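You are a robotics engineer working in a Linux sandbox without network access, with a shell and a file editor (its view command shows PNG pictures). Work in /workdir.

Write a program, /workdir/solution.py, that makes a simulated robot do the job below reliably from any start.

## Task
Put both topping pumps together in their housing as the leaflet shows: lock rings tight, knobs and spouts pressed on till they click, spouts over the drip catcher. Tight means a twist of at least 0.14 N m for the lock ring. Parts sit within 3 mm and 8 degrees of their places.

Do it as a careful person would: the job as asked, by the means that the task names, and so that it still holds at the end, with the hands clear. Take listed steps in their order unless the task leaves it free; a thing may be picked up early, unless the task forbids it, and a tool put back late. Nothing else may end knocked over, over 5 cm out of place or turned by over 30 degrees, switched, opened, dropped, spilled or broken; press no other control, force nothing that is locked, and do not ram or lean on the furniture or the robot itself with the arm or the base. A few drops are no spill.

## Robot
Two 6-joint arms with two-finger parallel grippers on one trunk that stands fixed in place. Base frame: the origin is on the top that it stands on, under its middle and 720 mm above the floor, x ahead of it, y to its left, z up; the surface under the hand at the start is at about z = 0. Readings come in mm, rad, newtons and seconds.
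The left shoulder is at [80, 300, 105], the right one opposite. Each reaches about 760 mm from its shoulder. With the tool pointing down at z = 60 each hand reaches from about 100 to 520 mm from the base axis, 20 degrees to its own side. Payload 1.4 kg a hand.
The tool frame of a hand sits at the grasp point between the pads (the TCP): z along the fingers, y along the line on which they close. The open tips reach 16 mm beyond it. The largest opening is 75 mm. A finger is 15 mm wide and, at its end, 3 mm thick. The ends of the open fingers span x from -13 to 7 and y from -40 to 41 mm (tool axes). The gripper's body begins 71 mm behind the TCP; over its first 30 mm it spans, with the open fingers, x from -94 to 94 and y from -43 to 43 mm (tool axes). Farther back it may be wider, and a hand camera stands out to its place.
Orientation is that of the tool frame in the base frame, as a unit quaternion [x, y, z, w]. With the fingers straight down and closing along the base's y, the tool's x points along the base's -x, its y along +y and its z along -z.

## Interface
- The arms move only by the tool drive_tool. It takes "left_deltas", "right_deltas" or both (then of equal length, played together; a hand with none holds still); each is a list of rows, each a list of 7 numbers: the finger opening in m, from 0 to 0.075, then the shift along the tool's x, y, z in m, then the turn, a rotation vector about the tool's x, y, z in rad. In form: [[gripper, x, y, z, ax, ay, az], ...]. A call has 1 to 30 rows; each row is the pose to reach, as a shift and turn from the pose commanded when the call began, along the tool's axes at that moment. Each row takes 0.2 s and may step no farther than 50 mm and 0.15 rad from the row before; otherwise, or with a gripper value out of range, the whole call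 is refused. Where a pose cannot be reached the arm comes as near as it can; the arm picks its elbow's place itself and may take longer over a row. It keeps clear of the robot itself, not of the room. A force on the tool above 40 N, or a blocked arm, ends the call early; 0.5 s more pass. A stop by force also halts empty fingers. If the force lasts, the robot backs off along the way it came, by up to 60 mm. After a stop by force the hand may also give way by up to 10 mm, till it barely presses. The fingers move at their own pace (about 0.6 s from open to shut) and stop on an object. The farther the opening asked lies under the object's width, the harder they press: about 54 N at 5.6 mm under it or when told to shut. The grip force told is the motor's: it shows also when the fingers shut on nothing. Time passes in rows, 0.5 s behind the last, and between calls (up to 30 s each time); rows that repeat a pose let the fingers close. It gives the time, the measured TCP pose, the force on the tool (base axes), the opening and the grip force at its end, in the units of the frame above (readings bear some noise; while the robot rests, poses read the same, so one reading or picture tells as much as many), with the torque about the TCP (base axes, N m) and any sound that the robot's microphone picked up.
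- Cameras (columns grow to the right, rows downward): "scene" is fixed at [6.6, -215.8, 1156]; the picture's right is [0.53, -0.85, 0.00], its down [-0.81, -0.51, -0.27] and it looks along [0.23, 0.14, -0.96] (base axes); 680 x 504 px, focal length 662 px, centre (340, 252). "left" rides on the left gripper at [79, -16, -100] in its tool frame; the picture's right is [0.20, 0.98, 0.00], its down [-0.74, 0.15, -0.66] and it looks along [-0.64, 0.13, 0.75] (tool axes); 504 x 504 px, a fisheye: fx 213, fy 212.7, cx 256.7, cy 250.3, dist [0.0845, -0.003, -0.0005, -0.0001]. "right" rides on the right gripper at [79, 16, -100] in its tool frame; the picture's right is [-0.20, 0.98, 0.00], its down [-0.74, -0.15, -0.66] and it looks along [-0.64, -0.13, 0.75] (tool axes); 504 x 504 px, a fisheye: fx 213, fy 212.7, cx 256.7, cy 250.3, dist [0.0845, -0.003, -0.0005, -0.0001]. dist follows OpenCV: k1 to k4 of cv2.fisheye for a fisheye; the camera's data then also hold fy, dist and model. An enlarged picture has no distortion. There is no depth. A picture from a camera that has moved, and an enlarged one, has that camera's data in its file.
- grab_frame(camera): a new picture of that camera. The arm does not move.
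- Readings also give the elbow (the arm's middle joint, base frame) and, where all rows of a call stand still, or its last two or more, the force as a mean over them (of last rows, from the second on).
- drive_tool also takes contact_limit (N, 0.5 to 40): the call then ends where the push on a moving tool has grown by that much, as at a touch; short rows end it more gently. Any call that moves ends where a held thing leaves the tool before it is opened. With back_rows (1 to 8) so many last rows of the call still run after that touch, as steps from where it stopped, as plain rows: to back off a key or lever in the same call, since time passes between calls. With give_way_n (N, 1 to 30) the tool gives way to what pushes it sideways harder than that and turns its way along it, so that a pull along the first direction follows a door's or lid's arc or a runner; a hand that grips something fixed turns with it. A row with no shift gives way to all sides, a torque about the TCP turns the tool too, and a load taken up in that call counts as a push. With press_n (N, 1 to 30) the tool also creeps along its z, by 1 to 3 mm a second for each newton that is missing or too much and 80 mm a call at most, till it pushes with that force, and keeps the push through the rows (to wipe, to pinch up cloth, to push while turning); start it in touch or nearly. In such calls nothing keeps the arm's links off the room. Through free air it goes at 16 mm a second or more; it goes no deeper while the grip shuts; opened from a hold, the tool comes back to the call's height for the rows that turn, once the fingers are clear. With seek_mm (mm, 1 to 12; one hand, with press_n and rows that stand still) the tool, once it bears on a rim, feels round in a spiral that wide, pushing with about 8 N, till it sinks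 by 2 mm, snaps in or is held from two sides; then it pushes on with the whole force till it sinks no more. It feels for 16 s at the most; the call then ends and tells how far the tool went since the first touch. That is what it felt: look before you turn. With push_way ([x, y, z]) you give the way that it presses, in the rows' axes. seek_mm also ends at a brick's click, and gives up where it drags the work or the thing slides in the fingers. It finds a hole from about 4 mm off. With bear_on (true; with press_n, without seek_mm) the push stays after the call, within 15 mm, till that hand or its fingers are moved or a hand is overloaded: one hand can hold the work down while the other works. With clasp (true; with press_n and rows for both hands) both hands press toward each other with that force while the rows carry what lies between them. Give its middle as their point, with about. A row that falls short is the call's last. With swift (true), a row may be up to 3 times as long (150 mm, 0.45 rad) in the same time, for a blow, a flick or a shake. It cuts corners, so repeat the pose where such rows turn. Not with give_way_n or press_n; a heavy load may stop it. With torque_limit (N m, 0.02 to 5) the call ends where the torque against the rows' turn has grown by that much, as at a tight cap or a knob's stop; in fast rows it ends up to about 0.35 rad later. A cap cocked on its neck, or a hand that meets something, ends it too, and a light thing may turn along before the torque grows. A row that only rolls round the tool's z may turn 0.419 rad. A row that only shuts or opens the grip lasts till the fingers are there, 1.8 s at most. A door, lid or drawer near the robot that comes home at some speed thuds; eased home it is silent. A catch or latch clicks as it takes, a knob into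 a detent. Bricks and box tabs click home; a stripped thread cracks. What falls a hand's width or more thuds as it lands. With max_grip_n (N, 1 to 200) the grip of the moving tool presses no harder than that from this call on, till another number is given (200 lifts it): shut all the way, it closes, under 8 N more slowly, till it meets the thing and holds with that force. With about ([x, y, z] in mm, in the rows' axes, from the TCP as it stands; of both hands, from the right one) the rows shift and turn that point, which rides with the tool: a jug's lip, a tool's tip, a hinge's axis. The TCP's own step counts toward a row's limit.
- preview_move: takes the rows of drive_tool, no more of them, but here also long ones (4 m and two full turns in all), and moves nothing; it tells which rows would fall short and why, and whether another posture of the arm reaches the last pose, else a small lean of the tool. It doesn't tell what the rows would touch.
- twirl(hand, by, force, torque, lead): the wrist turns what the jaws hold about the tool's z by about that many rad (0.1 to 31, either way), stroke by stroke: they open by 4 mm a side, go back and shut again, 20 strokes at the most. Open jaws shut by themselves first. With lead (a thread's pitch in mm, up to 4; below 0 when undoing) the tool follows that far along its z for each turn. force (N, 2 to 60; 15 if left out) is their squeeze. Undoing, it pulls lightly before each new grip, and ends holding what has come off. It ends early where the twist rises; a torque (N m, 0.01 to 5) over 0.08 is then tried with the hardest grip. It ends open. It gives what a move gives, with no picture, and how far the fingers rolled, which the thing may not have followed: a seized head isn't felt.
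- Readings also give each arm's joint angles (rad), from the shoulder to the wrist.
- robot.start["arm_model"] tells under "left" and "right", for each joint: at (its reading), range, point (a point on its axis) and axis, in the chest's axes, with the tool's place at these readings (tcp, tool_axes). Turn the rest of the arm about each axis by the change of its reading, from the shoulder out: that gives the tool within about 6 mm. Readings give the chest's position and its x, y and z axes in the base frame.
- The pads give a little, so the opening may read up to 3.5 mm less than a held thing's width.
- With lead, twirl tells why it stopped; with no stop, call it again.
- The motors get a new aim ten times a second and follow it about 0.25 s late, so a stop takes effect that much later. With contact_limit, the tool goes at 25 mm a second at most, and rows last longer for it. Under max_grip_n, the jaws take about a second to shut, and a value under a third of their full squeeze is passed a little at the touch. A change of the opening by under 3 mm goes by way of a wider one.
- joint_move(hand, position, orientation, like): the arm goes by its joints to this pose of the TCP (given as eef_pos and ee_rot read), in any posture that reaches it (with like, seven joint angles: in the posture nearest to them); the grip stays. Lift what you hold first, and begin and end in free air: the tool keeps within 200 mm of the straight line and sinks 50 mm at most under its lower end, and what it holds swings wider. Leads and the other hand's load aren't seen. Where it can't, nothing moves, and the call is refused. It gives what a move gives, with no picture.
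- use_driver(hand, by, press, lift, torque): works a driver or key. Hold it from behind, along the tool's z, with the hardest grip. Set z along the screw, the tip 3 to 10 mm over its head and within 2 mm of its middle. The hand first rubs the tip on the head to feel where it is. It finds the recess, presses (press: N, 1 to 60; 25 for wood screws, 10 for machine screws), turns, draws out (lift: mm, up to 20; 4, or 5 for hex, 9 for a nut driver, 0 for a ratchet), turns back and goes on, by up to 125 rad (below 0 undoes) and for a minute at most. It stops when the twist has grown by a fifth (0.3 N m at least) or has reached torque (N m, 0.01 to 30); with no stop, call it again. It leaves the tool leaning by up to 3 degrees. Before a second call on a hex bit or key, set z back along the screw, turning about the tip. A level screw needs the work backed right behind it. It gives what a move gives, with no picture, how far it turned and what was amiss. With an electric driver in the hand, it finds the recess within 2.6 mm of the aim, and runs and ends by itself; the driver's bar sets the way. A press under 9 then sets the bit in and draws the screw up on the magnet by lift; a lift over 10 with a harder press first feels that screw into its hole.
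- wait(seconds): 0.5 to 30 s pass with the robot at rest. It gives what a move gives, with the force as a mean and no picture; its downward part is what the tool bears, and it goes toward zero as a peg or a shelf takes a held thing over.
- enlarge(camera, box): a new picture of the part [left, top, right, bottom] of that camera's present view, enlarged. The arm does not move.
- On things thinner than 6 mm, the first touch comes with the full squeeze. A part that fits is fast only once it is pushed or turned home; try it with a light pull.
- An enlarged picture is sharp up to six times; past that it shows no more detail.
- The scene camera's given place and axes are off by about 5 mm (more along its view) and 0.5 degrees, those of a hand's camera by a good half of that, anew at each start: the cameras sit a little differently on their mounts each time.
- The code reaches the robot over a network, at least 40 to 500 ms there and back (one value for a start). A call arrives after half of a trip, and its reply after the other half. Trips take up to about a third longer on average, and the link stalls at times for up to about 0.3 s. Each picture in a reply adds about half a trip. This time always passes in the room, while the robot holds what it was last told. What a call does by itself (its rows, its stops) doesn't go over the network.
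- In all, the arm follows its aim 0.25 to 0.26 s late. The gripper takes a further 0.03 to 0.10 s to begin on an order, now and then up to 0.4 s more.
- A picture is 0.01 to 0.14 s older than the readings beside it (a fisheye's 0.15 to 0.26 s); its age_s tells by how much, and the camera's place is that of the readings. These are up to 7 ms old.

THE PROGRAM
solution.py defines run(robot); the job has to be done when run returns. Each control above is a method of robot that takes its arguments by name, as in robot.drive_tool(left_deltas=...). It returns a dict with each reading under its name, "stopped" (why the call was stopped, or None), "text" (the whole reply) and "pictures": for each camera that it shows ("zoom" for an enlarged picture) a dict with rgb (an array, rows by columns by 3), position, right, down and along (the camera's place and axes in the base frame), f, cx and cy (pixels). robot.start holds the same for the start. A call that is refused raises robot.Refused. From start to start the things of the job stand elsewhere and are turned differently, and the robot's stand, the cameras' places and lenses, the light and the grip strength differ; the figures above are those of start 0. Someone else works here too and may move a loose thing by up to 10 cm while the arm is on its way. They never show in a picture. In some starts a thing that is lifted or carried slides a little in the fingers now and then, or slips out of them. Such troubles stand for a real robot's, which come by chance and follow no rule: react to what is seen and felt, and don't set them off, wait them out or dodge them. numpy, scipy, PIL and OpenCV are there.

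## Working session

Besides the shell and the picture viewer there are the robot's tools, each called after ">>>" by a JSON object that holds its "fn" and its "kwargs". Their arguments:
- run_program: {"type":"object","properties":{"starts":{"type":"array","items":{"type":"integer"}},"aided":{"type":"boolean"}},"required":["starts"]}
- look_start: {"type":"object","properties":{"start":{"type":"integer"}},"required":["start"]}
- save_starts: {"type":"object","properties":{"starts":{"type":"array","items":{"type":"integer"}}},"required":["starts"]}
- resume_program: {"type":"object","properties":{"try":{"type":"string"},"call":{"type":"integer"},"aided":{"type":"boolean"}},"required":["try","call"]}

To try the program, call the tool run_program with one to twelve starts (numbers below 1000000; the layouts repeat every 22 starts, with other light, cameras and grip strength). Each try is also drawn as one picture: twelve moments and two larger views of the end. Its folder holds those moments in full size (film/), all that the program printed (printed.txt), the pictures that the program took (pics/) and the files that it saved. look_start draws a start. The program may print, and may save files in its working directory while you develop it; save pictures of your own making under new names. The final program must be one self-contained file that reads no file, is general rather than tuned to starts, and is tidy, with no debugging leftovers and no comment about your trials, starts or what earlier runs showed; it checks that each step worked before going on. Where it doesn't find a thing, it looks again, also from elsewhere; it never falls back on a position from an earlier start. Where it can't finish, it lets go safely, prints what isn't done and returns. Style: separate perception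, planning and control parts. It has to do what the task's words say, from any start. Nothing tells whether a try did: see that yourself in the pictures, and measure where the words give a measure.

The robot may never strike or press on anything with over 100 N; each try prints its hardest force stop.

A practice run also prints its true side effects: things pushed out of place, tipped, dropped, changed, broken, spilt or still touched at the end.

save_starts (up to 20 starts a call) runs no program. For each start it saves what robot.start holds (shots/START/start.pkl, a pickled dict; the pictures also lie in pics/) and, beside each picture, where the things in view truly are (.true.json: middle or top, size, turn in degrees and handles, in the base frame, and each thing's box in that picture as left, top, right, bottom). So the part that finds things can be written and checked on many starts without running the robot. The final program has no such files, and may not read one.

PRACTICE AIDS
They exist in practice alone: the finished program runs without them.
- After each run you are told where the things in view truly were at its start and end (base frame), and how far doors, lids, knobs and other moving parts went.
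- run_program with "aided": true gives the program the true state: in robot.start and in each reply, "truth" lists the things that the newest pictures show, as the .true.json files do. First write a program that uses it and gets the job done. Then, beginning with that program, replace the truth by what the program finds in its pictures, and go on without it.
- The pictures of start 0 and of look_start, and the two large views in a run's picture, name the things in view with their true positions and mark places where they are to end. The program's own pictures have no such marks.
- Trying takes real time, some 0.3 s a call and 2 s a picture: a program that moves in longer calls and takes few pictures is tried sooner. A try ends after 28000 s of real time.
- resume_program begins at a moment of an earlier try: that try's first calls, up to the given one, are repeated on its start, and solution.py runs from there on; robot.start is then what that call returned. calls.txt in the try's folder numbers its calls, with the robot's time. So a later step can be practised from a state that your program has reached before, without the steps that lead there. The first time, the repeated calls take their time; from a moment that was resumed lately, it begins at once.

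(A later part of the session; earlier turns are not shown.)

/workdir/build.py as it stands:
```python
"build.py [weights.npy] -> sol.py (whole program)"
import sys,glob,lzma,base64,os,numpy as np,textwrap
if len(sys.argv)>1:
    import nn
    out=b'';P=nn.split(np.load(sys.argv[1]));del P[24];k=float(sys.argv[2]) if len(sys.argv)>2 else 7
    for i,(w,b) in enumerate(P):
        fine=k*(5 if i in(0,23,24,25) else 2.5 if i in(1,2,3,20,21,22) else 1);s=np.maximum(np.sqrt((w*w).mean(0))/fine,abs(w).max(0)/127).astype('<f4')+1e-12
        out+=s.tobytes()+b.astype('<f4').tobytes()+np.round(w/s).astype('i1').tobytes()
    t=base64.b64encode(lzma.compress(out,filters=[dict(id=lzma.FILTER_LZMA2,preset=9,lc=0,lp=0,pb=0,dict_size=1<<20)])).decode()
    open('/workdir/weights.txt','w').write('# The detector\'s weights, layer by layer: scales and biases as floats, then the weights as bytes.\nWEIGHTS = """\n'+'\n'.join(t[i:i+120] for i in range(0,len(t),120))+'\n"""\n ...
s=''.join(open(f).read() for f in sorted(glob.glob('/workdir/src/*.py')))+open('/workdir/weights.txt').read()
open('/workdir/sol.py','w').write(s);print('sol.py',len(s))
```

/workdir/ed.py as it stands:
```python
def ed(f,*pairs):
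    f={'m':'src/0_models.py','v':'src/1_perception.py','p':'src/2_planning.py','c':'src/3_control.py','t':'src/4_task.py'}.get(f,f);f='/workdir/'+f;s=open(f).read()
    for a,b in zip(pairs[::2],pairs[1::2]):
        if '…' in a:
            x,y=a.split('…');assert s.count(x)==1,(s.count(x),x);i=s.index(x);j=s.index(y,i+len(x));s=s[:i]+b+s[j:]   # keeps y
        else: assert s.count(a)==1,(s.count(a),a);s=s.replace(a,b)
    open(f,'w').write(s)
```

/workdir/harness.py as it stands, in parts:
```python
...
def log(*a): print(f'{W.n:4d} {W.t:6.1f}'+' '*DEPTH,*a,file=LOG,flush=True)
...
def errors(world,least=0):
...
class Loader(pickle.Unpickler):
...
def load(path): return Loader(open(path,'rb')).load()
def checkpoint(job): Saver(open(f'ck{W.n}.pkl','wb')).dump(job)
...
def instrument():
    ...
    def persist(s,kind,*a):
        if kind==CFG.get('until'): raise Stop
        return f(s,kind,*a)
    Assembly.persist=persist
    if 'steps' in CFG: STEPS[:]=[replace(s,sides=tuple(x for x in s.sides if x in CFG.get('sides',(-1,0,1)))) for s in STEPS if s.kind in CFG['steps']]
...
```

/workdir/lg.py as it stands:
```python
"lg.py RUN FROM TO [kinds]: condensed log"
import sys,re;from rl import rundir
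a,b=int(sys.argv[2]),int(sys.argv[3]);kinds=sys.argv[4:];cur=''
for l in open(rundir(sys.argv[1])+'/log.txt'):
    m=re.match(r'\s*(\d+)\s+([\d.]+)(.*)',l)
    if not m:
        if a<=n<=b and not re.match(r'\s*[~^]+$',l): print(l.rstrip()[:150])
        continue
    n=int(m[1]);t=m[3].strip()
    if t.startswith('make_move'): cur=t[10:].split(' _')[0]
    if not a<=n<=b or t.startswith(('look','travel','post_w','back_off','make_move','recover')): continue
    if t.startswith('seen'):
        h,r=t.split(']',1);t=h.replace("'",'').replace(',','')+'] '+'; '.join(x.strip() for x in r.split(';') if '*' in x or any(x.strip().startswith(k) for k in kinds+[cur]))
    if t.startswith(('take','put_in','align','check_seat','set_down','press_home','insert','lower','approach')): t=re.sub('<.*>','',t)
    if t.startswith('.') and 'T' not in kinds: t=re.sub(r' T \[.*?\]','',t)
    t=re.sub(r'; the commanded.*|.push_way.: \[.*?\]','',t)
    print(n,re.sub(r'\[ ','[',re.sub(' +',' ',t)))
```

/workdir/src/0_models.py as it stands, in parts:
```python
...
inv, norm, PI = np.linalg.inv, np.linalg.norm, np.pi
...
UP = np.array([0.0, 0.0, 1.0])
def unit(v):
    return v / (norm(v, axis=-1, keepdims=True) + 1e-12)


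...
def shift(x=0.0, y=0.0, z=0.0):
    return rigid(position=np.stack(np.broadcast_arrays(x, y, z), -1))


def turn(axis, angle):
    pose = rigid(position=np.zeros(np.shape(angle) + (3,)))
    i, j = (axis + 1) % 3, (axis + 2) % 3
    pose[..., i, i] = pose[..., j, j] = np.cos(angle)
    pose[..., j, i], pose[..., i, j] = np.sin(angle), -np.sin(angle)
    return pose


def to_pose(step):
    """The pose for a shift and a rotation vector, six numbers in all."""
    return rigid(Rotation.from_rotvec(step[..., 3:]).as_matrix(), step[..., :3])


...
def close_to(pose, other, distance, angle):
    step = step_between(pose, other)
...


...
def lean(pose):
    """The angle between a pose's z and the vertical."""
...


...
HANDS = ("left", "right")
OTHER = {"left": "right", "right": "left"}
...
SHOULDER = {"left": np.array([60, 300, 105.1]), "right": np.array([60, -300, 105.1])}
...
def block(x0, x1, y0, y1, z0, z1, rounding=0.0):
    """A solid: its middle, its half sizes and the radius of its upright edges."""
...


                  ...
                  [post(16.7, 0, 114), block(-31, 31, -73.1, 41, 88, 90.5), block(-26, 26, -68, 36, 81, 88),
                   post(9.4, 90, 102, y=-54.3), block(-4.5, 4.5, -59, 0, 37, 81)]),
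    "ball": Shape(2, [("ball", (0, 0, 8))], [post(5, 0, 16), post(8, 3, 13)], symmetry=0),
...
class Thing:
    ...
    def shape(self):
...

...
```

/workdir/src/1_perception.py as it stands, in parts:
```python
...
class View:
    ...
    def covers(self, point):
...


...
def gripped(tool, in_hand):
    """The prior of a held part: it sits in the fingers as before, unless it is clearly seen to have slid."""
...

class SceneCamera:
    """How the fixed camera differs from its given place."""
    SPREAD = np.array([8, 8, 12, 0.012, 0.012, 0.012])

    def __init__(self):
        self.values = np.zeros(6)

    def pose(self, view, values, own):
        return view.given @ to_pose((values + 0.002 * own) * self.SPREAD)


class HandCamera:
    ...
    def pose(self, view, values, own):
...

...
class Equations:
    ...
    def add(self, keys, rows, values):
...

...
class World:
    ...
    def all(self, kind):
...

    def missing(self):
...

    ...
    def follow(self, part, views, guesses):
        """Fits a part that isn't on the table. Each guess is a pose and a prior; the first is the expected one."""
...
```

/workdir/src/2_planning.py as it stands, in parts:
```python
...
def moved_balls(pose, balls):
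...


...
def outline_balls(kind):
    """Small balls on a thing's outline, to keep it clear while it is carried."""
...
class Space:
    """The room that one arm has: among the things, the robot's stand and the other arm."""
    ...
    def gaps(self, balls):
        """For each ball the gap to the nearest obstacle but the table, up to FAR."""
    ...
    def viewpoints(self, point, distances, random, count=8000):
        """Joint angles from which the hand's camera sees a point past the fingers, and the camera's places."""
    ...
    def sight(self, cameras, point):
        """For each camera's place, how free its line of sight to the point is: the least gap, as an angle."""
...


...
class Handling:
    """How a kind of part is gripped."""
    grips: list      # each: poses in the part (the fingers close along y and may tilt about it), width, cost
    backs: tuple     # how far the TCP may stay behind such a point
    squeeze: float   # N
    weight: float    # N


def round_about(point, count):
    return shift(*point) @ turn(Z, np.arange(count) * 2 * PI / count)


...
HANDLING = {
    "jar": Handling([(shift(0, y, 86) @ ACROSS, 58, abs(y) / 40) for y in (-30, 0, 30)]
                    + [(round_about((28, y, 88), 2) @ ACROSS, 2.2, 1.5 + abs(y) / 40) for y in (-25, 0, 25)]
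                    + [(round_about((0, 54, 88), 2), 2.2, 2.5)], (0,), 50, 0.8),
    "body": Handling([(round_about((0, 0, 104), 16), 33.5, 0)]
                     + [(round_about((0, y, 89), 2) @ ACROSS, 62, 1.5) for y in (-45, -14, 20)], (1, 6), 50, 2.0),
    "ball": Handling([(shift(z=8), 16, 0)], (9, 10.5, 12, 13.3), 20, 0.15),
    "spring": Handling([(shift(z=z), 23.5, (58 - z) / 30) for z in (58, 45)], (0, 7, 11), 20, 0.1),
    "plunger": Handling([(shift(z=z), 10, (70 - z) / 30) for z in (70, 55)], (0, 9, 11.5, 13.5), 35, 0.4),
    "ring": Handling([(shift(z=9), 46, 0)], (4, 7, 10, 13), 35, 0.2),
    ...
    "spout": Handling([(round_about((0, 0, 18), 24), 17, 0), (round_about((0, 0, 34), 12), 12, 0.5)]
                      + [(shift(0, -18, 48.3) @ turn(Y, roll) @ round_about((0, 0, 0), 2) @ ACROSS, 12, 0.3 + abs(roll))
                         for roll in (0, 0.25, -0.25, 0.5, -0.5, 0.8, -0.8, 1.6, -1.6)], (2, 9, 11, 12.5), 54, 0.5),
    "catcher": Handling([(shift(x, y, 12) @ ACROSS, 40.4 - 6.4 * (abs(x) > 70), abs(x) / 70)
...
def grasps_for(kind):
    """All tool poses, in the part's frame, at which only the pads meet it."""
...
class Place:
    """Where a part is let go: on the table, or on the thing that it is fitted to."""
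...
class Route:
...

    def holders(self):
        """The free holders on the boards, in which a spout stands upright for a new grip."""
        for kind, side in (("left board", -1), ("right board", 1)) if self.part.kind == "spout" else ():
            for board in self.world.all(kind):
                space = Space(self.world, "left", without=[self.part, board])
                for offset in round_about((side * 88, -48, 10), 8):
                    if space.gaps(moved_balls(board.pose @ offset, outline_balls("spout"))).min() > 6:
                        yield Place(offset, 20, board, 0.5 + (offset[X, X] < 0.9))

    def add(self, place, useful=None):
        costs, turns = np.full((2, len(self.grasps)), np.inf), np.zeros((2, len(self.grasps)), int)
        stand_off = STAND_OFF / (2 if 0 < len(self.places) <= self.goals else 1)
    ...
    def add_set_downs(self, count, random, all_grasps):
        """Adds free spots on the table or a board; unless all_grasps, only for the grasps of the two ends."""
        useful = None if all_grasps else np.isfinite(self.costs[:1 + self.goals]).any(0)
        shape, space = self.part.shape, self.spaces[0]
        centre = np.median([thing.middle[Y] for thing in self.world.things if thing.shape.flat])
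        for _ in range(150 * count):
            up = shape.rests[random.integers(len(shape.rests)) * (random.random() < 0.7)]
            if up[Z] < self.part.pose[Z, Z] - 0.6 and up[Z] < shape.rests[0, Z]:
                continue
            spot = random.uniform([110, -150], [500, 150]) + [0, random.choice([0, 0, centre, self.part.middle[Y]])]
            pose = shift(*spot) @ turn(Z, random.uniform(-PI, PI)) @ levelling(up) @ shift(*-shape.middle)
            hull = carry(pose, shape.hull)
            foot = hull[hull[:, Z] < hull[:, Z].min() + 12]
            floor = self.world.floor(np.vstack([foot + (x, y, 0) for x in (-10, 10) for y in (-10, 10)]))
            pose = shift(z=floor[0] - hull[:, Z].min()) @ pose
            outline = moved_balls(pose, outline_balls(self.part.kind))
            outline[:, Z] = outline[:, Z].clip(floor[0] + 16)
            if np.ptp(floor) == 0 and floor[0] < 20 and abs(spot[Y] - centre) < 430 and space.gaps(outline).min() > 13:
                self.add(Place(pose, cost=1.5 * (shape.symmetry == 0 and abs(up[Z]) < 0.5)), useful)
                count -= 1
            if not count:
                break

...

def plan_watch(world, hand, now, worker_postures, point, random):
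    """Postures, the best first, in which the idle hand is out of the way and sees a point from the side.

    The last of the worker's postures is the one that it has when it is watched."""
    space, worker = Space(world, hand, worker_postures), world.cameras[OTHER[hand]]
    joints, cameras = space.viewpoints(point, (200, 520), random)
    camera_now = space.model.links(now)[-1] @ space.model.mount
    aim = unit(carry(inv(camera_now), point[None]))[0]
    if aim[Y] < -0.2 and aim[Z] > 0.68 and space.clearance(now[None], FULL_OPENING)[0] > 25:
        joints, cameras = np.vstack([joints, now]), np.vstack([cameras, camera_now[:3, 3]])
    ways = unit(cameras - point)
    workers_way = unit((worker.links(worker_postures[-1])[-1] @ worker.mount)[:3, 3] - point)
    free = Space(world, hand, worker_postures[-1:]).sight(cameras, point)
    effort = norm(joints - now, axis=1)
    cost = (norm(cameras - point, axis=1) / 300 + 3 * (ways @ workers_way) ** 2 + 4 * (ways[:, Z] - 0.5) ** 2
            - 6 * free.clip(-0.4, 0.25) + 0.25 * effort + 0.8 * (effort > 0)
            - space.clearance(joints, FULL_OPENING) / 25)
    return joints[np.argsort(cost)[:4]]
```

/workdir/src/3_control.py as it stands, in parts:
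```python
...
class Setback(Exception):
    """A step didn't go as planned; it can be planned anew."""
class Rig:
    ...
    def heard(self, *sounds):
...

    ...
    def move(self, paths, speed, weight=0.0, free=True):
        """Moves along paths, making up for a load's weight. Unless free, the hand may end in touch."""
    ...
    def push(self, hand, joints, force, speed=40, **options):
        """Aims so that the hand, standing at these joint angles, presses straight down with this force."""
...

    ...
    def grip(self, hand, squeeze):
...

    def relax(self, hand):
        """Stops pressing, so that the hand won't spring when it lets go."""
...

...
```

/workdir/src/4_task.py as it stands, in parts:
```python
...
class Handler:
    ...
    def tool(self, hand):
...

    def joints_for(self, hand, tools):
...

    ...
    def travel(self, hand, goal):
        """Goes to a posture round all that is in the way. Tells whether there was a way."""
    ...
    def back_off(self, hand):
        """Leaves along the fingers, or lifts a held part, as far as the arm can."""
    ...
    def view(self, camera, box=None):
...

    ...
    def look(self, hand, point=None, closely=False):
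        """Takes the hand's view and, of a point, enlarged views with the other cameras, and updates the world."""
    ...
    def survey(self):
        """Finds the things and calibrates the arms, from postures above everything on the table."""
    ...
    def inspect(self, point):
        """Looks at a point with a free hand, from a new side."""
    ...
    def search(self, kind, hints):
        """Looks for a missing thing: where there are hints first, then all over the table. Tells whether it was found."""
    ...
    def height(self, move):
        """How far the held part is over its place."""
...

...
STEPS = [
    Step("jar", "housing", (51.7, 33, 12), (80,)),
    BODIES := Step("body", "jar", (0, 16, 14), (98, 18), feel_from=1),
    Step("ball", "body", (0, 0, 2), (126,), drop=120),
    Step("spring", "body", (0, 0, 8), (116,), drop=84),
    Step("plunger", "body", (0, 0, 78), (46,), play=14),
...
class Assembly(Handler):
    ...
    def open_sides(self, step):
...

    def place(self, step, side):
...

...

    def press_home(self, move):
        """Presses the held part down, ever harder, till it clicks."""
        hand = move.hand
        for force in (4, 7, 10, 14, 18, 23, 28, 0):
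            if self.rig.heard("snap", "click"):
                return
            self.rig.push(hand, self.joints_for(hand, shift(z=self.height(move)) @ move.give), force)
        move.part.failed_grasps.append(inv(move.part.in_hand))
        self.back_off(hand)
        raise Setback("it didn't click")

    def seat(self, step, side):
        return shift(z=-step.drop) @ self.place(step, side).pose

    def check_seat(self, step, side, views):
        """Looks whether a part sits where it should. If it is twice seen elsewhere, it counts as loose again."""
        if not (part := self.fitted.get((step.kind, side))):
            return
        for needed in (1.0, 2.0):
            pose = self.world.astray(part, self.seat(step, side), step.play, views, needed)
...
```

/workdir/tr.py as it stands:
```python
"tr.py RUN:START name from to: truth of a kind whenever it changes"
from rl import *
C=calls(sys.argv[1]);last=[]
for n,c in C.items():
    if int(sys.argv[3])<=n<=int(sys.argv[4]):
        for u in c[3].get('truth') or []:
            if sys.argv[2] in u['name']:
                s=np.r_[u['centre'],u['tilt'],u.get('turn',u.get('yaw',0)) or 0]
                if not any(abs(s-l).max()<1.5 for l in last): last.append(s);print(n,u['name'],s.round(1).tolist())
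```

```bash
cd /workdir; for d in runs/0{09,10,11,12,13,14,15,16,17,18}_*; do s=${d##*start}; echo -n "${d##*/}:L$((s%22)):$(ls $d/ck* 2>/dev/null| wc -l) "; done; echo; cat t_survey.py; df -h . | tail -1; du -sh runs data; cat label.log | tail -3
```

```text
009_start0:L0:0 010_start0:L0:0 011_start0:L0:1 011_start1:L1:1 011_start3:L3:1 011_start4:L4:1 012_start10:L10:3 012_start3:L3:3 012_start6:L6:3 012_start9:L9:3 013_start10:L10:15 013_start3:L3:11 013_start6:L6:10 013_start9:L9:9 014_start10:L10:14 015_start0:L0:0 015_start1:L1:0 015_start10:L10:0 015_start3:L3:0 016_start53:L9:15 016_start55:L11:15 016_start58:L14:21 016_start64:L20:11 017_start44:L0:14 017_start61:L17:14 017_start75:L9:14 017_start80:L14:21 018_start49:L5:34 018_start66:L0:11 018_start77:L11:17 018_start83:L17:14 
"t_survey.py RUN:START...: replays the survey offline; prints errors over 3 mm / 5 deg against the truth"
from rl import *
import sol,harness,time
from sol import *
class Fake:
    Refused=KeyError
    def __init__(s,C): s.C=C;s.n=0;s.start=C[0][3]
    def __getattr__(s,name):
        def call(**kw):
            s.n+=1
            while s.C[s.n][1]!=name: s.n+=1
            r=dict(s.C[s.n][3]);r['pictures']={k:dict(p,rgb=cv2.imdecode(np.frombuffer(p['rgb'],'u1'),1)) for k,p in r['pictures'].items()};return r
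        return call
def replay(run):
    C={}
    for c in stream(rundir(run)+'/calls.pkl'):
        C[c[0]]=c
        if c[0]>40: break
    job=Assembly(Fake(C));job.survey();T=[]
    for n in range(job.rig.robot.n,-1,-1):
        for u in C[n][3].get('truth') or []:
            if u['name'] in harness.NAME.values() and not any(u['name']==t['name'] and norm(np.subtract(u['centre'],t['centre']))<15 for t in T): T.append(u)
    return job,T
if __name__=='__main__':
  for run in sys.argv[1:]:
    t0=time.process_time();job,T=replay(run);harness.W=type('W',(),dict(truth=T));G=harness.gauge(job.world);out=[];E=[]
    for t in job.world.things:
        if t.kind not in harness.NAME: continue
        u=harness.true_of(t)
        if not u: out.append(f'FALSE? {t.kind} {t.middle.round()}');continue
        T=[x for x in T if x is not u];e=t.middle-carry(G,np.array([u['centre']]))[0];d=np.degrees(lean(t.pose));E.append(norm(e))
        if norm(e)>3.5 or t.kind!='ball' and min(abs(d-u['tilt']),abs(180-d-u['tilt']) if t.kind=='spring' else 99)>5: out.append(f"{t.kind} {e} {d:.0f}/{u['tilt']}")
    print(run,f'{time.process_time()-t0:.0f}s rms {np.median(E):.2f}','; '.join(out),job.world.missing(),[(u['name'],u['centre'],u['tilt']) for u in T],flush=True)
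/dev/vda        252G  7.8G   74G  10% /
4.8G	runs
1.3G	data
leaflet [ 620. -214.   -1.] 0.13 {'red': 0.02, 'bro': 0.32} 018:49 331 views 912 crops 16955 labels
leaflet [613. -21.   8.] 0.16 {'bro': 0.34, 'red': 0.03} 018:66 136 views 344 crops 5913 labels
leaflet [ 588. -145.   -1.] 0.15 {'bro': 0.33, 'red': 0.05} 018:77 379 views 825 crops 12821 labels
```

```bash
cd /workdir; python3 lg.py 018:49 683 712 spout | cut -c1-200; python3 rl.py 018:49 699 700 701 702 706 707 711 712 -n
```

```text
684 seen [s7 r24 l20] catcher [-0. -2.3 -2. ] 0/0; *spout [0.4 0.3 0.3] 0/1
685 . l 7 [329.6 -255.5 179.3] F [3.4 -4.8 3.8] w 10.6 stops so far: 8
686 . l 1 {'press_n': 5, 'seek_mm': 5, } [329.4 -255.8 168.8] F [0.5 1.4 4.8] w 10.6 stopped in row 1 (left hand): it sank and bears again, or is held from two sides
686 -> lower -1.3858198819512495
686 press_home 
686 let_go spout
687 . l 2 [329.5 -255.8 168.5] F [-0.1 1. 0.3] w 10.6 stops so far: 8
688 . l 1 [329.7 -255.8 167.3] F [0.5 -0.3 0.4] w 38.4 stops so far: 8
689 . l 3 [323.8 -246.6 169.3] F [2.9 -4.6 1.3] w 38.4 stops so far: 8
692 seen [s9 r28 l13] catcher [-0.1 -2.4 -2. ] 0/0
692 check_seat spout -1 _
692 check_seat body -1 _
692 point_spout spout -1
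692 inspect [341.8 -259.7 144.5]
693 . r 6 [351.6 -364.6 190.1] F [0. -0.4 -0.4] w 38.7 stops so far: 8
697 seen [s18 l3 r21 r33] catcher [-0.1 -2.5 -2. ] 0/0; ring [-0.9 1. 3. ] 1/0
697 point_spout spout 1
697 inspect [341.8 -154.4 145.5]
698 . r 6 [386.1 -330.6 162. ] F [-0.2 1.1 0. ] w 38.7 stops so far: 8
702 seen [s8 l6 r12 r26] catcher [-0.1 -2.5 -2. ] 0/0
702 SETBACK the spout wasn't seen well
702 point_spout spout 1
702 inspect [342.2 -153.4 144.6]
703 . r 13 [342.3 -258.1 328.7] F [-0.2 -0.6 0.5] w 38.7 stops so far: 8
707 seen [s23 l7 r6 r25] catcher [0. -2.5 -2.1] 1/0
707 SETBACK the spout wasn't seen well
707 point_spout spout 1
707 inspect [342.1 -153.5 144.2]
708 . r 9 [398.8 -299.8 201.1] F [-2.9 1.5 -1.7] w 38.7 stops so far: 8
712 seen [s12 l7 r7 r24] catcher [-0. -2.5 -2.1] 1/0
712 SETBACK the spout wasn't seen well
712 point_spout spout 1
712 inspect [342. -153.5 144.1]
```

View /tmp/m.png

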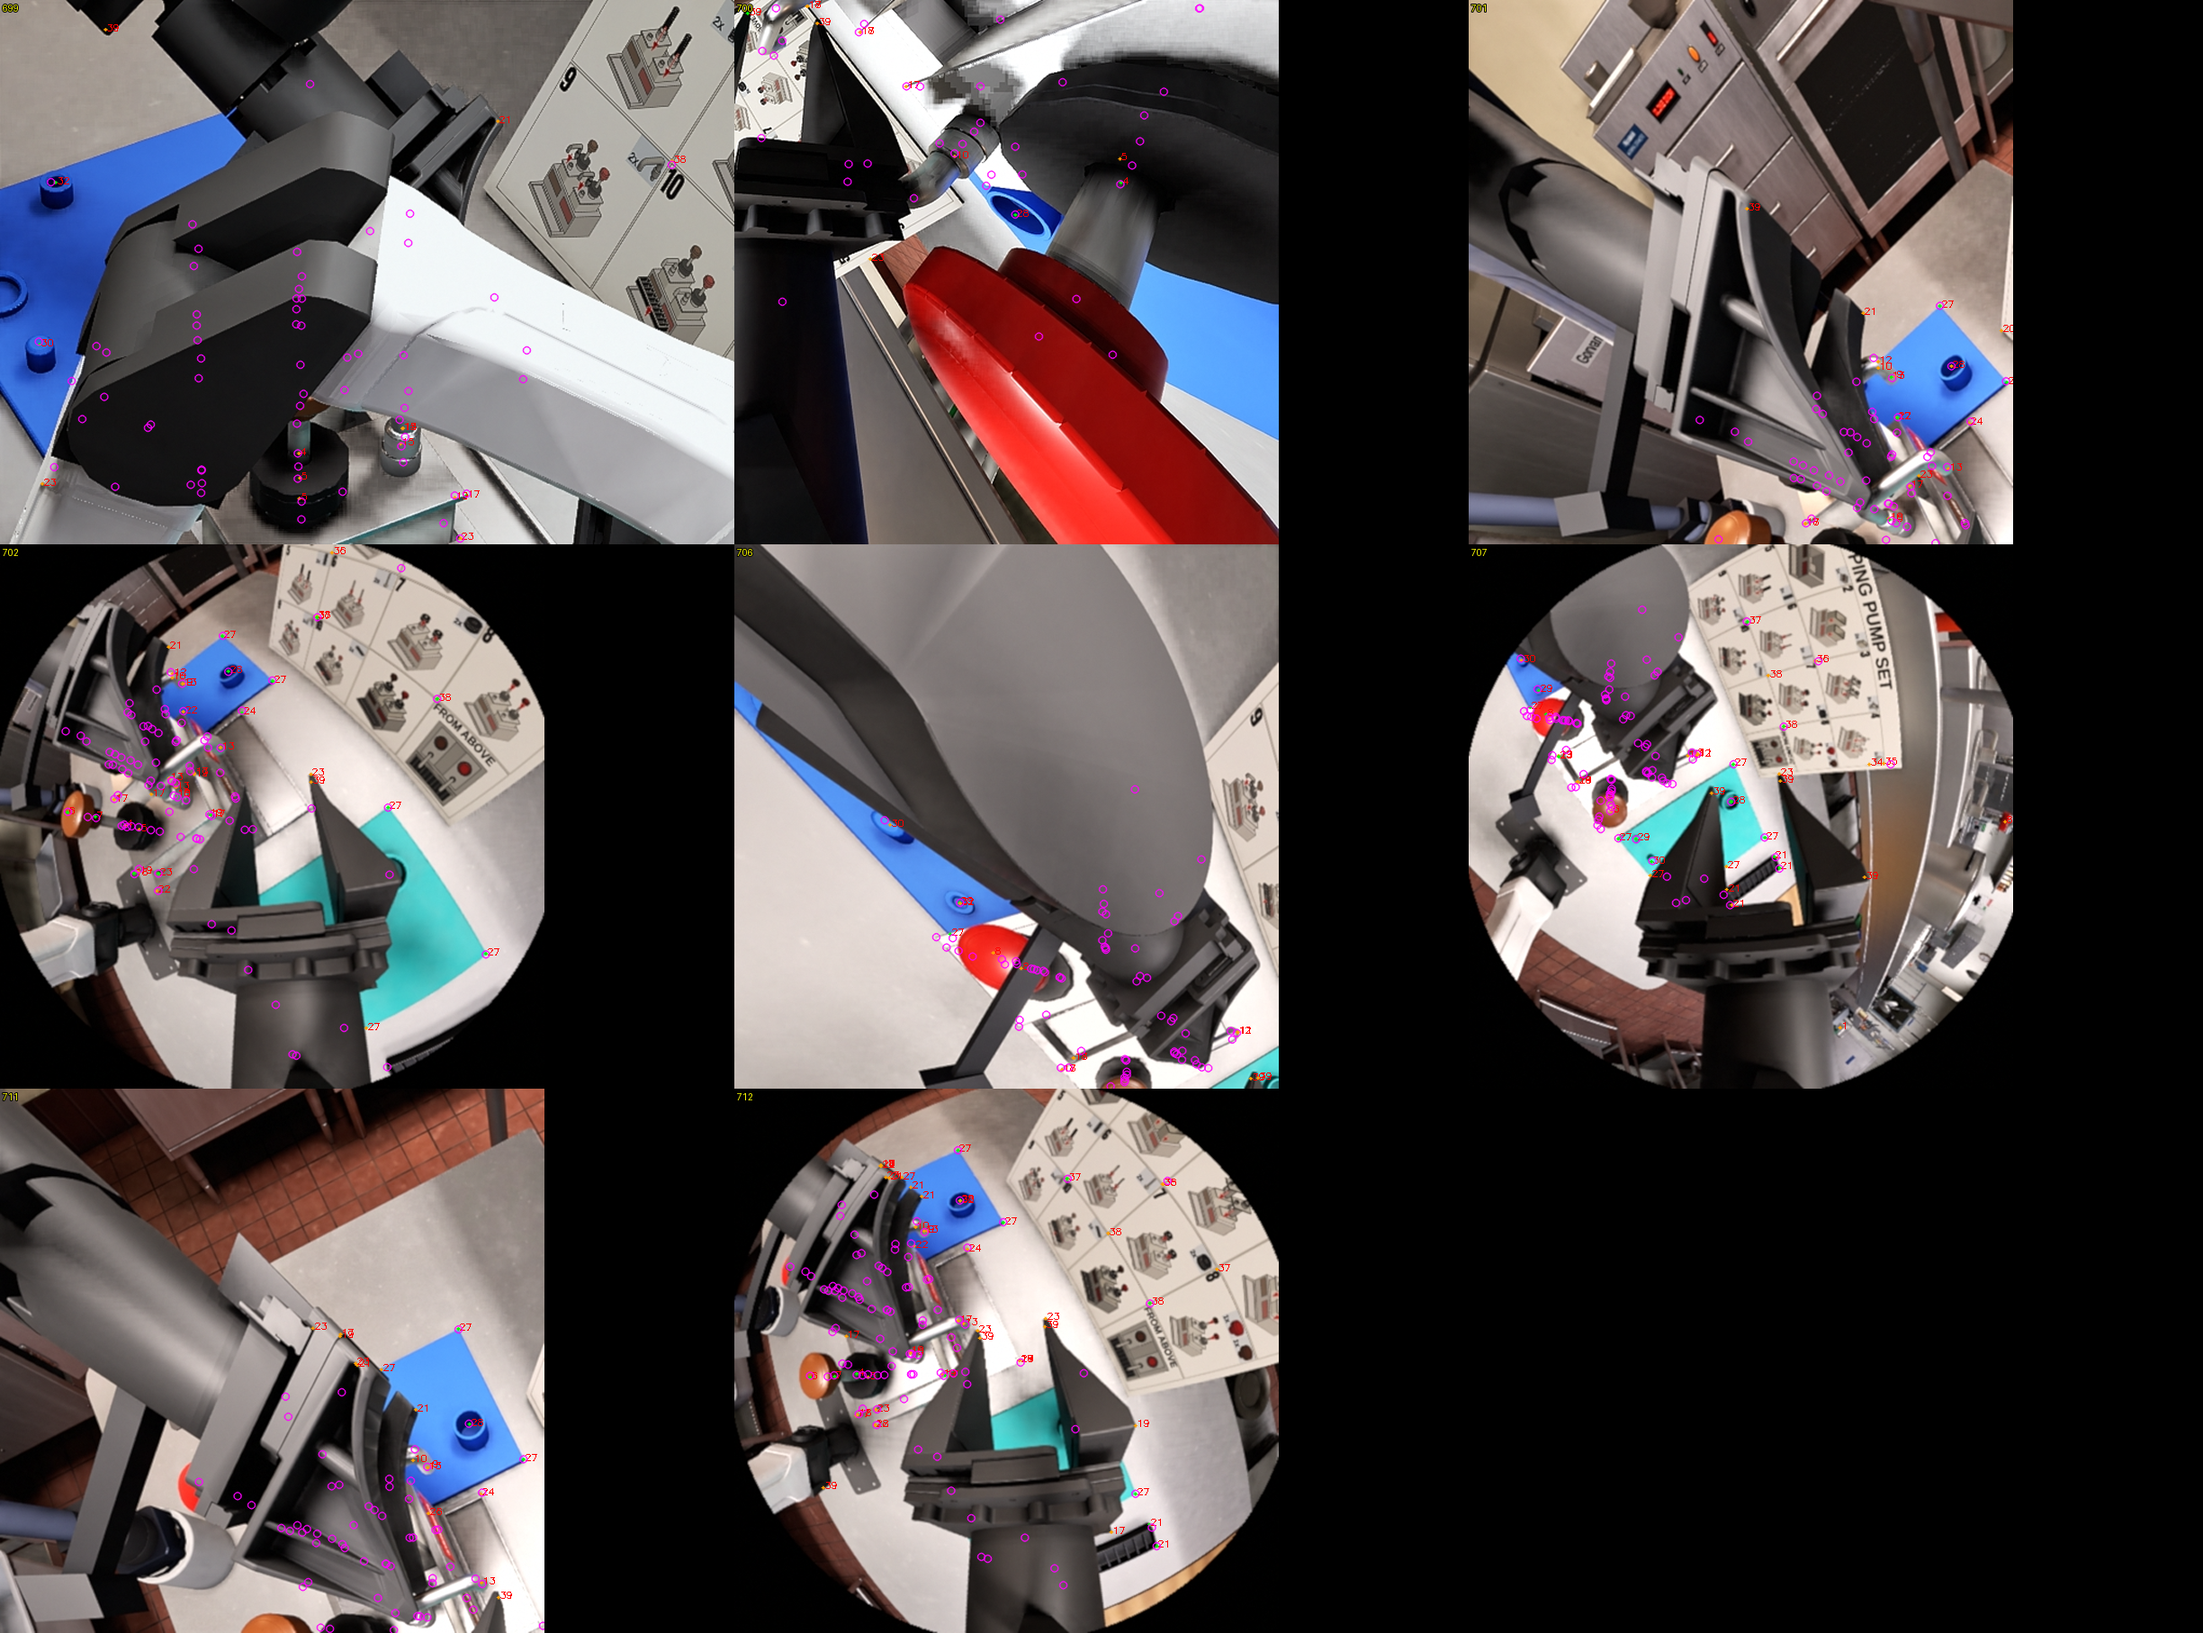

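```bash
cd /workdir; python3 lg.py 018:49 464 520 | sed 's/stops so far: [0-9]*//' | cut -c1-170 | grep -v "^[0-9]* \(align\|lower\|insert\|check\)"; python3 tr.py 018:49 spout 464 520 | cut -c1-100 | tail -22; tail -5 runs/018_start49/log.txt | cut -c1-150
```

```text
464 . l 6 [273.3 202.2 17.9] F [-0.8 0.7 1.1] w 30.9
465 seen [l9] catcher [0.3 -2.6 -2.1] 1/0
466 . l 1 {'max_grip_n': 54} [274.8 201.3 18.1] F [0.5 -0.1 0.5] w 11.7
467 . l 6 [272.9 201.6 60.2] F [0.7 0.6 -1.1] w 11.7
467 put_in spout 1
468 . l 30 [404.8 -43.6 298.2] F [-1.5 1.6 -0.5] w 11.4
469 . l 8 [332.8 -139.1 185.2] F [-0.1 1.5 1.3] w 11.4
472 seen [s29 r25 l32] *spout [-0.5 1.1 -1.3] 0/3; catcher [0.2 -2.6 -2. ] 1/0
473 . l 3 [332.8 -142.9 185.7] F [-1.1 0.9 -0.2] w 11.3
476 seen [s28 r27 l33] *spout [-0.5 0.4 -0.5] 1/2; catcher [0.1 -2.5 -2. ] 1/0
477 . l 7 [333.1 -144. 174.5] F [-0.5 0.3 1.2] w 11.3
478 . l 1 {'press_n': 5, 'seek_mm': 5, } [334.2 -145.5 167.7] F [-0.7 0.8 4.3] w 11.3 stopped in row 1 (left hand): it sank and bears again, or is held from two sides
478 -> lower 1.9995405831403446
478 press_home 
479 . l 17 [335. -145. 163.8] F [2.2 -4.2 2.5] w 10.5
480 . l 8 [334.9 -144.4 162.1] F [0.7 -2.3 7.1] w 10.4
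481 . l 8 [336.2 -144.2 169.6] F [1.5 -3.1 9.6] w 10.4 stopped in row 8 (left hand): the arm was blocked
482 . l 27 [336.1 -142.6 168.2] F [1.5 -3.2 11.8] w 11.0 stopped in row 27 (left hand): the arm was blocked
483 . l 30 [336.2 -140.5 167. ] F [-0.9 0.7 1. ] w 11.0 stopped in row 30 (left hand): the arm was blocked
484 . l 30 [335.4 -140. 167.6] F [-2.1 1. 1.1] w 10.9 stopped in row 30 (left hand): the arm was blocked
485 . l 30 [334.4 -139.8 164.6] F [-1.7 1.6 1.6] w 10.9 stopped in row 30 (left hand): the arm was blocked
486 . l 5 [332.7 -143. 162.6] F [-0.2 -0.1 0.7] w 10.9 
486 SETBACK it didn't click
489 seen [s29 r26 l23] *spout [0.1 7.1 -2.1] 1/18
489 plan <spout left from [346. -150. 141.] to [313. -151. 117.] w11.7 g[12. -17.2 47.4] gz[-1. 0.2 -0. ] tilt 88/89> 1.7s
489 put_in spout 1
490 . l 15 [331.7 -142.4 176.1] F [-0.1 -0.4 -0.3] w 10.9 
493 seen [s29 r23 l29] *spout [-0.2 6.3 -1.9] 2/17
494 . l 4 [331.4 -141.7 177.8] F [0.3 0.1 -1.1] w 10.9 
497 seen [s28 r24 l29] *spout [0.8 6.4 -1.8] 1/17
498 . l 3 [335.1 -140.8 178. ] F [0.1 -0.3 -0.9] w 10.9 
501 seen [s28 r25 l32] *spout [-0.6 4.1 -1.5] 1/18
502 . l 3 [337.3 -138.9 178.7] F [0.1 -0.6 -0.5] w 10.9 
505 seen [s28 r25 l29] *spout [-0.4 3.5 -1.5] 1/18
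506 . l 3 [337.2 -137.7 178.5] F [1.1 -1.1 -0.8] w 10.9 
507 . l 8 [335.3 -137.2 173. ] F [-0.8 -0.6 0.1] w 10.9 
508 . l 1 {'press_n': 5, 'seek_mm': 5, } [335.5 -140.9 156.8] F [-0.7 0.2 5.4] w 10.9 the left tool went since the first touch: [3.1, -1.5, -5.8] | 
509 . l 30 {'contact_limit': 0.5} [336.5 -141. 162.1] F [0.6 0.1 -0.2] w 10.9 stopped in row 3 (left hand): the force on the tool changed by as much as was asked
509 -> lower -3.5112322016154565
509 press_home 
510 . l 20 [340.6 -141.7 159.3] F [1.6 -4.5 2.5] w 10.9 
511 . l 8 [340.9 -140.7 157.2] F [1.5 -4.3 6.8] w 10.9 
512 . l 8 [340.2 -139.7 154.4] F [0.8 -2.9 9.6] w 10.9 
513 . l 9 [341.6 -138.9 166.6] F [0.4 -1.3 13.4] w 10.9 stopped in row 9 (left hand): the arm was blocked
514 . l 30 [338.1 -129.2 126.6] F [-0.8 -0.1 -0.9] w 0.0 stopped in row 30 (left hand): the held thing left the tool
515 . l 30 [334.5 -127.2 123.6] F [0.1 2.9 22.3] w 0.0 stopped in row 30 (left hand): the arm was blocked (hand on something outside)
516 . l 30 [332.7 -127.5 121.8] F [-2.2 1.5 0.4] w 0.0 stopped in row 30 (left hand): the arm was blocked (hand on something outside)
517 . l 5 [337.9 -137.8 121.8] F [-1.1 3.6 2.4] w 0.0 
518 . l 6 [342.6 -141.7 161.1] F [0.7 0.4 -0.2] w 0.0 
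518 SETBACK it didn't click
477 spout [341.0, -158.0, 155.0, 4.0, 91.0]
478 spout [344.0, -161.0, 151.0, 12.0, 91.0]
479 spout [344.0, -159.0, 146.0, 8.0, 96.0]
481 spout [345.0, -159.0, 150.0, 10.0, 97.0]
482 spout [345.0, -157.0, 149.0, 10.0, 98.0]
483 spout [345.0, -155.0, 148.0, 13.0, 100.0]
484 spout [345.0, -155.0, 149.0, 16.0, 101.0]
485 spout [345.0, -155.0, 146.0, 18.0, 103.0]
486 spout [343.0, -158.0, 143.0, 18.0, 102.0]
490 spout [338.0, -160.0, 156.0, 17.0, 92.0]
494 spout [335.0, -161.0, 158.0, 17.0, 90.0]
498 spout [339.0, -159.0, 158.0, 18.0, 90.0]
502 spout [341.0, -158.0, 159.0, 18.0, 90.0]
506 spout [340.0, -156.0, 158.0, 18.0, 90.0]
507 spout [340.0, -156.0, 154.0, 19.0, 89.0]
508 spout [343.0, -163.0, 145.0, 30.0, 87.0]
509 spout [343.0, -162.0, 148.0, 31.0, 86.0]
510 spout [346.0, -162.0, 141.0, 22.0, 93.0]
511 spout [346.0, -161.0, 141.0, 24.0, 94.0]
513 spout [348.0, -160.0, 149.0, 30.0, 95.0]
514 spout [371.0, -306.0, 23.0, 102.0, -87.0]
515 spout [382.0, -311.0, 8.0, 96.0, -52.0]
 735 1350.2  travel right [-1.5  0.   1.   1.4  0.   0. ]
 736 1354.4   . r 17  [  85.  -611.6  338.1] F [ 0.8 -0.3 -0.9] T [0.01, 0.02, -0.03] w 38.7  stops so far: 8
 736 1354.4  travel left [ 1.5  0.   1.   1.4 -0.  -0. ]
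 736 1354.4  travel right [-1.5  0.   1.   1.4  0.   0. ]
 736 1354.4 END cpu 106.834138569 16
```

```bash
cd /workdir; python3 lg.py 018:49 636 686 | sed 's/stops so far: [0-9]*//; s/catcher[^;]*;\?//' | cut -c1-150 | grep -v "^[0-9]* \(align\|lower\|insert\|check\|take\|appr\)"; python3 rl.py 018:49 647 649 653 654 -n -s=0.7
```

```text
636 seen [s10 r3 l11]  *spout [-1.2 2.4 -0.3] 1/1
637 . l 8 [292.8 116.1 35.4] F [0.6 0.3 1. ] w 15.2 
638 . l 3 [292.4 115.6 35.3] F [0.4 -0.1 1.9] w 15.2 
638 -> lower 3.8786887138643635
638 let_go spout
639 . l 2 [292.1 115.3 35.5] F [1.5 3.4 0.3] w 15.2 
640 . l 1 [292.2 115.4 35.5] F [-0.5 0.4 0.4] w 43.2 
641 . l 6 [293.2 153.8 70.8] F [-0.1 -0.1 -0.2] w 43.2 
644 seen [s9 r6 l14]  spout [-2.4 3.4 -2.3] 17/19
644 -> make_move False
644 plan <spout right from [329. 110. 28.] to [311. -257. 118.] w12.0 g[-0.5 -17.3 50.1] gz[0.2 -0.3 -0.9] tilt 24/24> 1.7s
645 . l 30 [341.3 57.3 411. ] F [-1.1 0.4 -1.3] w 43.2 
646 . r 30 [320. 67. 110.7] F [-3. -2.7 -1.4] w 38.7 
647 . r 2 [319.7 78.9 99.7] F [-0.2 -0.7 0.5] w 38.7 
648 seen [r16]  spout [-1.1 3.7 -1.2] 15/19
650 seen [s12 r16]  spout [0.1 3.4 -0.3] 13/19
650 inspect [331.6 110. 29.7]
651 . l 17 [299.8 307.5 97.6] F [-0.3 -0.8 0. ] w 43.2 
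655 seen [s15 r6 l15 l14] 
655 SETBACK the spout wasn't seen where it had been
655 plan <spout right from [331. 109. 29.] to [311. -257. 118.] w12.0 g[-2.9 -13.7 59.7] gz[0.2 -0.3 -0.9] tilt 18/24> 1.6s
656 . l 15 [206.3 70.5 356.9] F [1.1 -0.6 0.4] w 43.2 
657 . r 3 [317.9 87.1 117.3] F [0.3 -0.3 0.6] w 38.7 
658 seen [r17] 
660 seen [s15 r17] 
660 inspect [331.4 109.2 29.1]
661 . l 30 [408.7 211.6 82.4] F [0.5 0.9 0.9] w 43.2 
665 seen [s15 r7 l8 l10] 
665 SETBACK the spout wasn't seen where it had been
665 plan <spout left from [331. 109. 30.] to [311. -257. 118.] w12.0 g[1.3 -17.3 49.6] gz[-0.7 -0.3 -0.7] tilt 43/49> 1.7s
666 . r 22 [313.2 -392.8 137.8] F [0.3 -1.4 -0.2] w 38.7 
667 . l 11 [315.8 143.1 91.9] F [0.7 -0.6 0.6] w 39.2 
668 seen [l25] 
669 . l 6 [324.4 105.8 56.1] F [0.5 0.4 -0.2] w 39.2 
670 seen [l19] 
671 . l 1 {'max_grip_n': 54} [323.3 105.7 54.9] F [-0.8 0.5 0.4] w 10.6 
672 . l 6 [322.4 105.3 96.9] F [-0.9 0.6 -0.6] w 10.6 
672 put_in spout -1
673 . l 20 [332.7 -254.6 192.9] F [0.6 1. -0.1] w 10.6 
676 seen [s11 r24 l19]  *spout [-0.1 -0.2 -0.7] 1/2
677 . l 3 [328.8 -255.2 180. ] F [0.3 -1.4 -0.8] w 10.6 
680 seen [s7 r26 l16]  *spout [0.2 0.5 -0.3] 2/2
681 . l 3 [328.9 -256. 189.1] F [0.2 -0.4 0. ] w 10.6 
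684 seen [s7 r24 l20]  *spout [0.4 0.3 0.3] 0/1
685 . l 7 [329.6 -255.5 179.3] F [3.4 -4.8 3.8] w 10.6 
686 . l 1 {'press_n': 5, 'seek_mm': 5, } [329.4 -255.8 168.8] F [0.5 1.4 4.8] w 10.6 stopped in row 1 (left hand): it sank and bears again, or is held
686 -> lower -1.3858198819512495
686 press_home 
686 let_go spout
```

View /tmp/m.png

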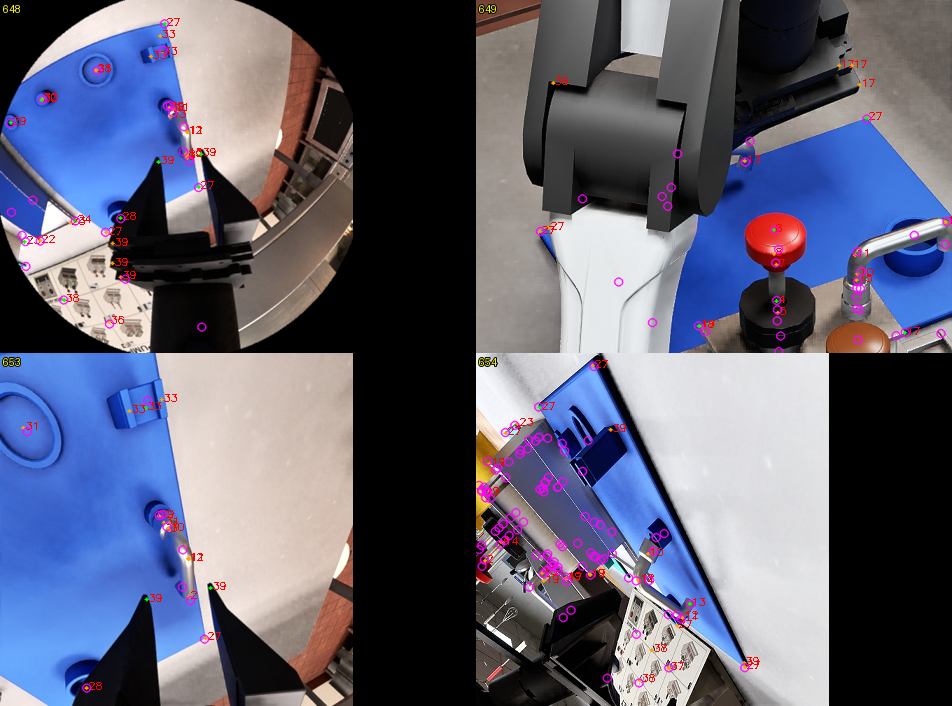

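```bash
cd /workdir; cat > e.py <<'E'
from ed import ed
ed('m','''block(-4.5, 4.5, -59, 0, 37, 81)]),''','''block(-4.5, 4.5, -59, 0, 37, 81)],
                  rests=[(0, 0, 1), (1, 0, 0.17), (-1, 0, 0.17), (0, -1, 0.28)]),''')
ed('p','''    weight: float    # N
''','''    weight: float    # N
    holder: tuple = None   # where it stands on the right board for a new grip, and how deep
    topples: bool = False  # it can't be stood on the table
''',
'''for y in (-45, -14, 20)], (1, 6), 50, 2.0),''','''for y in (-45, -14, 20)]
                     + [(round_about((0, 0, z), 8), 33.5, 1) for z in (20, 62)],
                     (1, 6), 50, 2.0, holder=(-48, 91, 8, 22), topples=True),''',
'''for z in (70, 55)], (0, 9, 11.5, 13.5), 35, 0.4),''','''for z in (70, 55, 30)] + [(shift(z=6), 25, 1.5)],
                        (0, 9, 11.5, 13.5), 35, 0.4),''',
'''12, 0.3 + abs(roll))
''','''12, 0.3 + 2.5 * roll ** 2)
''',
''' -1.6)], (2, 9, 11, 12.5), 54, 0.5),''',''' -1.6)],
                      (2, 9, 11, 12.5), 54, 0.5, holder=(88, -48, 10, 10)),''',
'''    def holders(self):…    def add(self''','''    def holders(self):
        """The free holders on the boards, in which the part stands upright for a new grip."""
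        holder = HANDLING[self.part.kind].holder
        for kind, side in (("left board", -1), ("right board", 1)) if holder else ():
            for board in self.world.all(kind):
                space = Space(self.world, "left", without=[self.part, board])
                for offset in round_about((side * holder[X], holder[Y], holder[Z]), 8):
                    if space.gaps(moved_balls(board.pose @ offset, outline_balls(self.part.kind))).min() > 6:
                        yield Place(offset, holder[3] + 11, board, 0.5 + (offset[X, X] < 0.9))

''',
'''            if up[Z] < self.part.pose[Z, Z] - 0.6 and up[Z] < shape.rests[0, Z]:
                continue
''','''            laid_down = up[Z] < min(self.part.pose[Z, Z] - 0.6, shape.rests[0, Z])
            if up[Z] == 1 if HANDLING[self.part.kind].topples else laid_down:
                continue
''',
'''cost=1.5 * (shape.symmetry == 0 and abs(up[Z]) < 0.5))''','''cost=1.5 * (shape.symmetry == 0 and abs(up[Z]) < 0.5) + 3 * laid_down)''',
'''def plan_watch(''','''def plan_looks(world, postures, hands, point, random):
    """Hands and their postures, the best first, for seeing a point freely and from a new side."""
    before, choices = [unit(view.pose[:3, 3] - point) for view in world.views if view.covers(point)], []
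    for hand in hands:
        space = Space(world, hand, [postures[OTHER[hand]]])
        joints, cameras = space.viewpoints(point, (190, 330), random)
        ways = unit(cameras - point)
        cost = (np.max([ways @ way for way in before + [0 * UP]], axis=0) + 2 * (0.55 - ways[:, Z]).clip(0)
                - 5 * space.sight(cameras, point).clip(-0.3, 0.15) + 0.05 * norm(joints - postures[hand], axis=1))
        choices += [(cost[i], hand, joints[i]) for i in np.argsort(cost)[:3]]
    return [choice[1:] for choice in sorted(choices, key=lambda choice: choice[0])]


def plan_watch(''')
ed('t','''        for hand in sorted(HANDS, key=lambda hand: norm(point - SHOULDER[hand])):…        return []
''','''        postures, free = {hand: self.rig.joints(hand) for hand in HANDS}, [hand for hand in HANDS if not self.load(hand)]
        for hand, goal in plan_looks(self.world, postures, free, point, self.random):
            if self.travel(hand, goal):
                return self.look(hand, point, closely=True)
''',
'''            grips = shift(z=6) @ turn(Y…            part.in_hand = inv''','''            self.world.follow(part, views, [(tool @ grip, gripped(tool, grip)) for grip in slips(part.in_hand)])
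''',
'''    def press_home(self, move):…    def seat(''','''    def press_home(self, move):
        """Presses the held part down, ever harder while it is seen to be in line, till it clicks."""
        part, hand = move.part, move.hand
        for force in (5, 8, 11, 15, 20, 0):
            if self.rig.heard("snap", "click"):
                return
            if force > 5:
                self.look(hand, move.place.mouth)
            in_line = shift(z=self.height(move)) @ move.give
            if not close_to(self.tool(hand) @ part.in_hand, in_line @ part.in_hand, 6, 0.2):
                break
            if self.rig.push(hand, self.joints_for(hand, in_line), force) and not self.rig.heard("snap", "click"):
                break
        part.failed_grasps.append(inv(part.in_hand))
        self.rig.relax(hand)
        self.back_off(hand)
        raise Setback("it didn't click")

''')
ed('v','''class SceneCamera:''','''def slips(in_hand):
    """A part's pose in the fingers, and those into which it may have pivoted on the pads or rolled between them."""
    axes = [np.eye(3)[Y]] + [axis for axis in in_hand[:3, Y:3].T if abs(axis[Y]) < 0.3]
    turns = [0 * UP] + [angle * axis for axis in axes for angle in (0.25, -0.25, 0.5, -0.5, 0.8, -0.8)]
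    return shift(z=8) @ to_pose(np.c_[np.zeros((len(turns), 3)), turns]) @ shift(z=-8) @ in_hand


class SceneCamera:''')
ed('harness.py','''        return f(s,kind,*a)
''','''        try: return f(s,kind,*a)
        except Setback:
            if not CFG.get('skip') or kind=='hands': raise
            log('SETBACK GIVEUP',kind);print('GIVEUP',kind)
            if len(a)>1: return
            st=next(filter(s.open_sides,STEPS));gone=s.open_sides(st);dead={st.kind}
            for x in STEPS:
                if x.base in dead or x.kind=='ring' and 'plunger' in dead: dead.add(x.kind)
                if x.kind in dead: x.sides=tuple(y for y in x.sides if y not in gone)
''')
E
python3 e.py; grep -n "SHOULDER" src/* | head; python3 build.py ema.npy; python3 - <<'E'
import sol,time
from sol import *
for k in HANDLING:
    t=time.process_time();print(k,len(grasps_for(k)),round(time.process_time()-t,1),end='; ')
print(slips(np.eye(4)).shape)
E
echo '{"until":"jar"}' > cfg.json
```

```text
src/0_models.py:106:SHOULDER = {"left": np.array([60, 300, 105.1]), "right": np.array([60, -300, 105.1])}
src/0_models.py:126:    seats = rigid(position=[SHOULDER[hand], *(offset for _, offset in LINKS), WRIST_TO_TCP]) @ flaws
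src/0_models.py:146:    wrist = tool[..., :3, 3] - tool[..., :3, :3] @ WRIST_TO_TCP - SHOULDER[hand]
sol.py 507778
jar 115 0.0; body 917 0.1; ball 4 0.0; spring 204 0.0; plunger 423 0.0; ring 136 0.0; brown knob 136 0.0; red knob 136 0.0; spout 4087 0.3; catcher 724 0.1; (13, 4, 4)
```

```bash
cd /workdir; cat > x_tour.py <<'E'
import harness
from sol import *
def go(job,W,log):
    job.survey();w=job.world
    for kind, hints in [(kind, w.hints(kind)) for kind in w.missing()]:
        if kind in w.missing(): job.search(kind, hints)
    for kind in ['spout','plunger','spout','spring','catcher','spout','red knob','ring','brown knob','spout']+['body']*any(lean(t.pose)>.3 for t in w.all('body'))*2:
        for t in w.all(kind): job.inspect(t.middle)
    log('final',harness.errors(w,3.5),w.missing());job.persist('hands',job.clear_hands);harness.checkpoint(job)
E
echo '{"extra":"x_tour"}' > cfg.json
```

```text
(no output)
```

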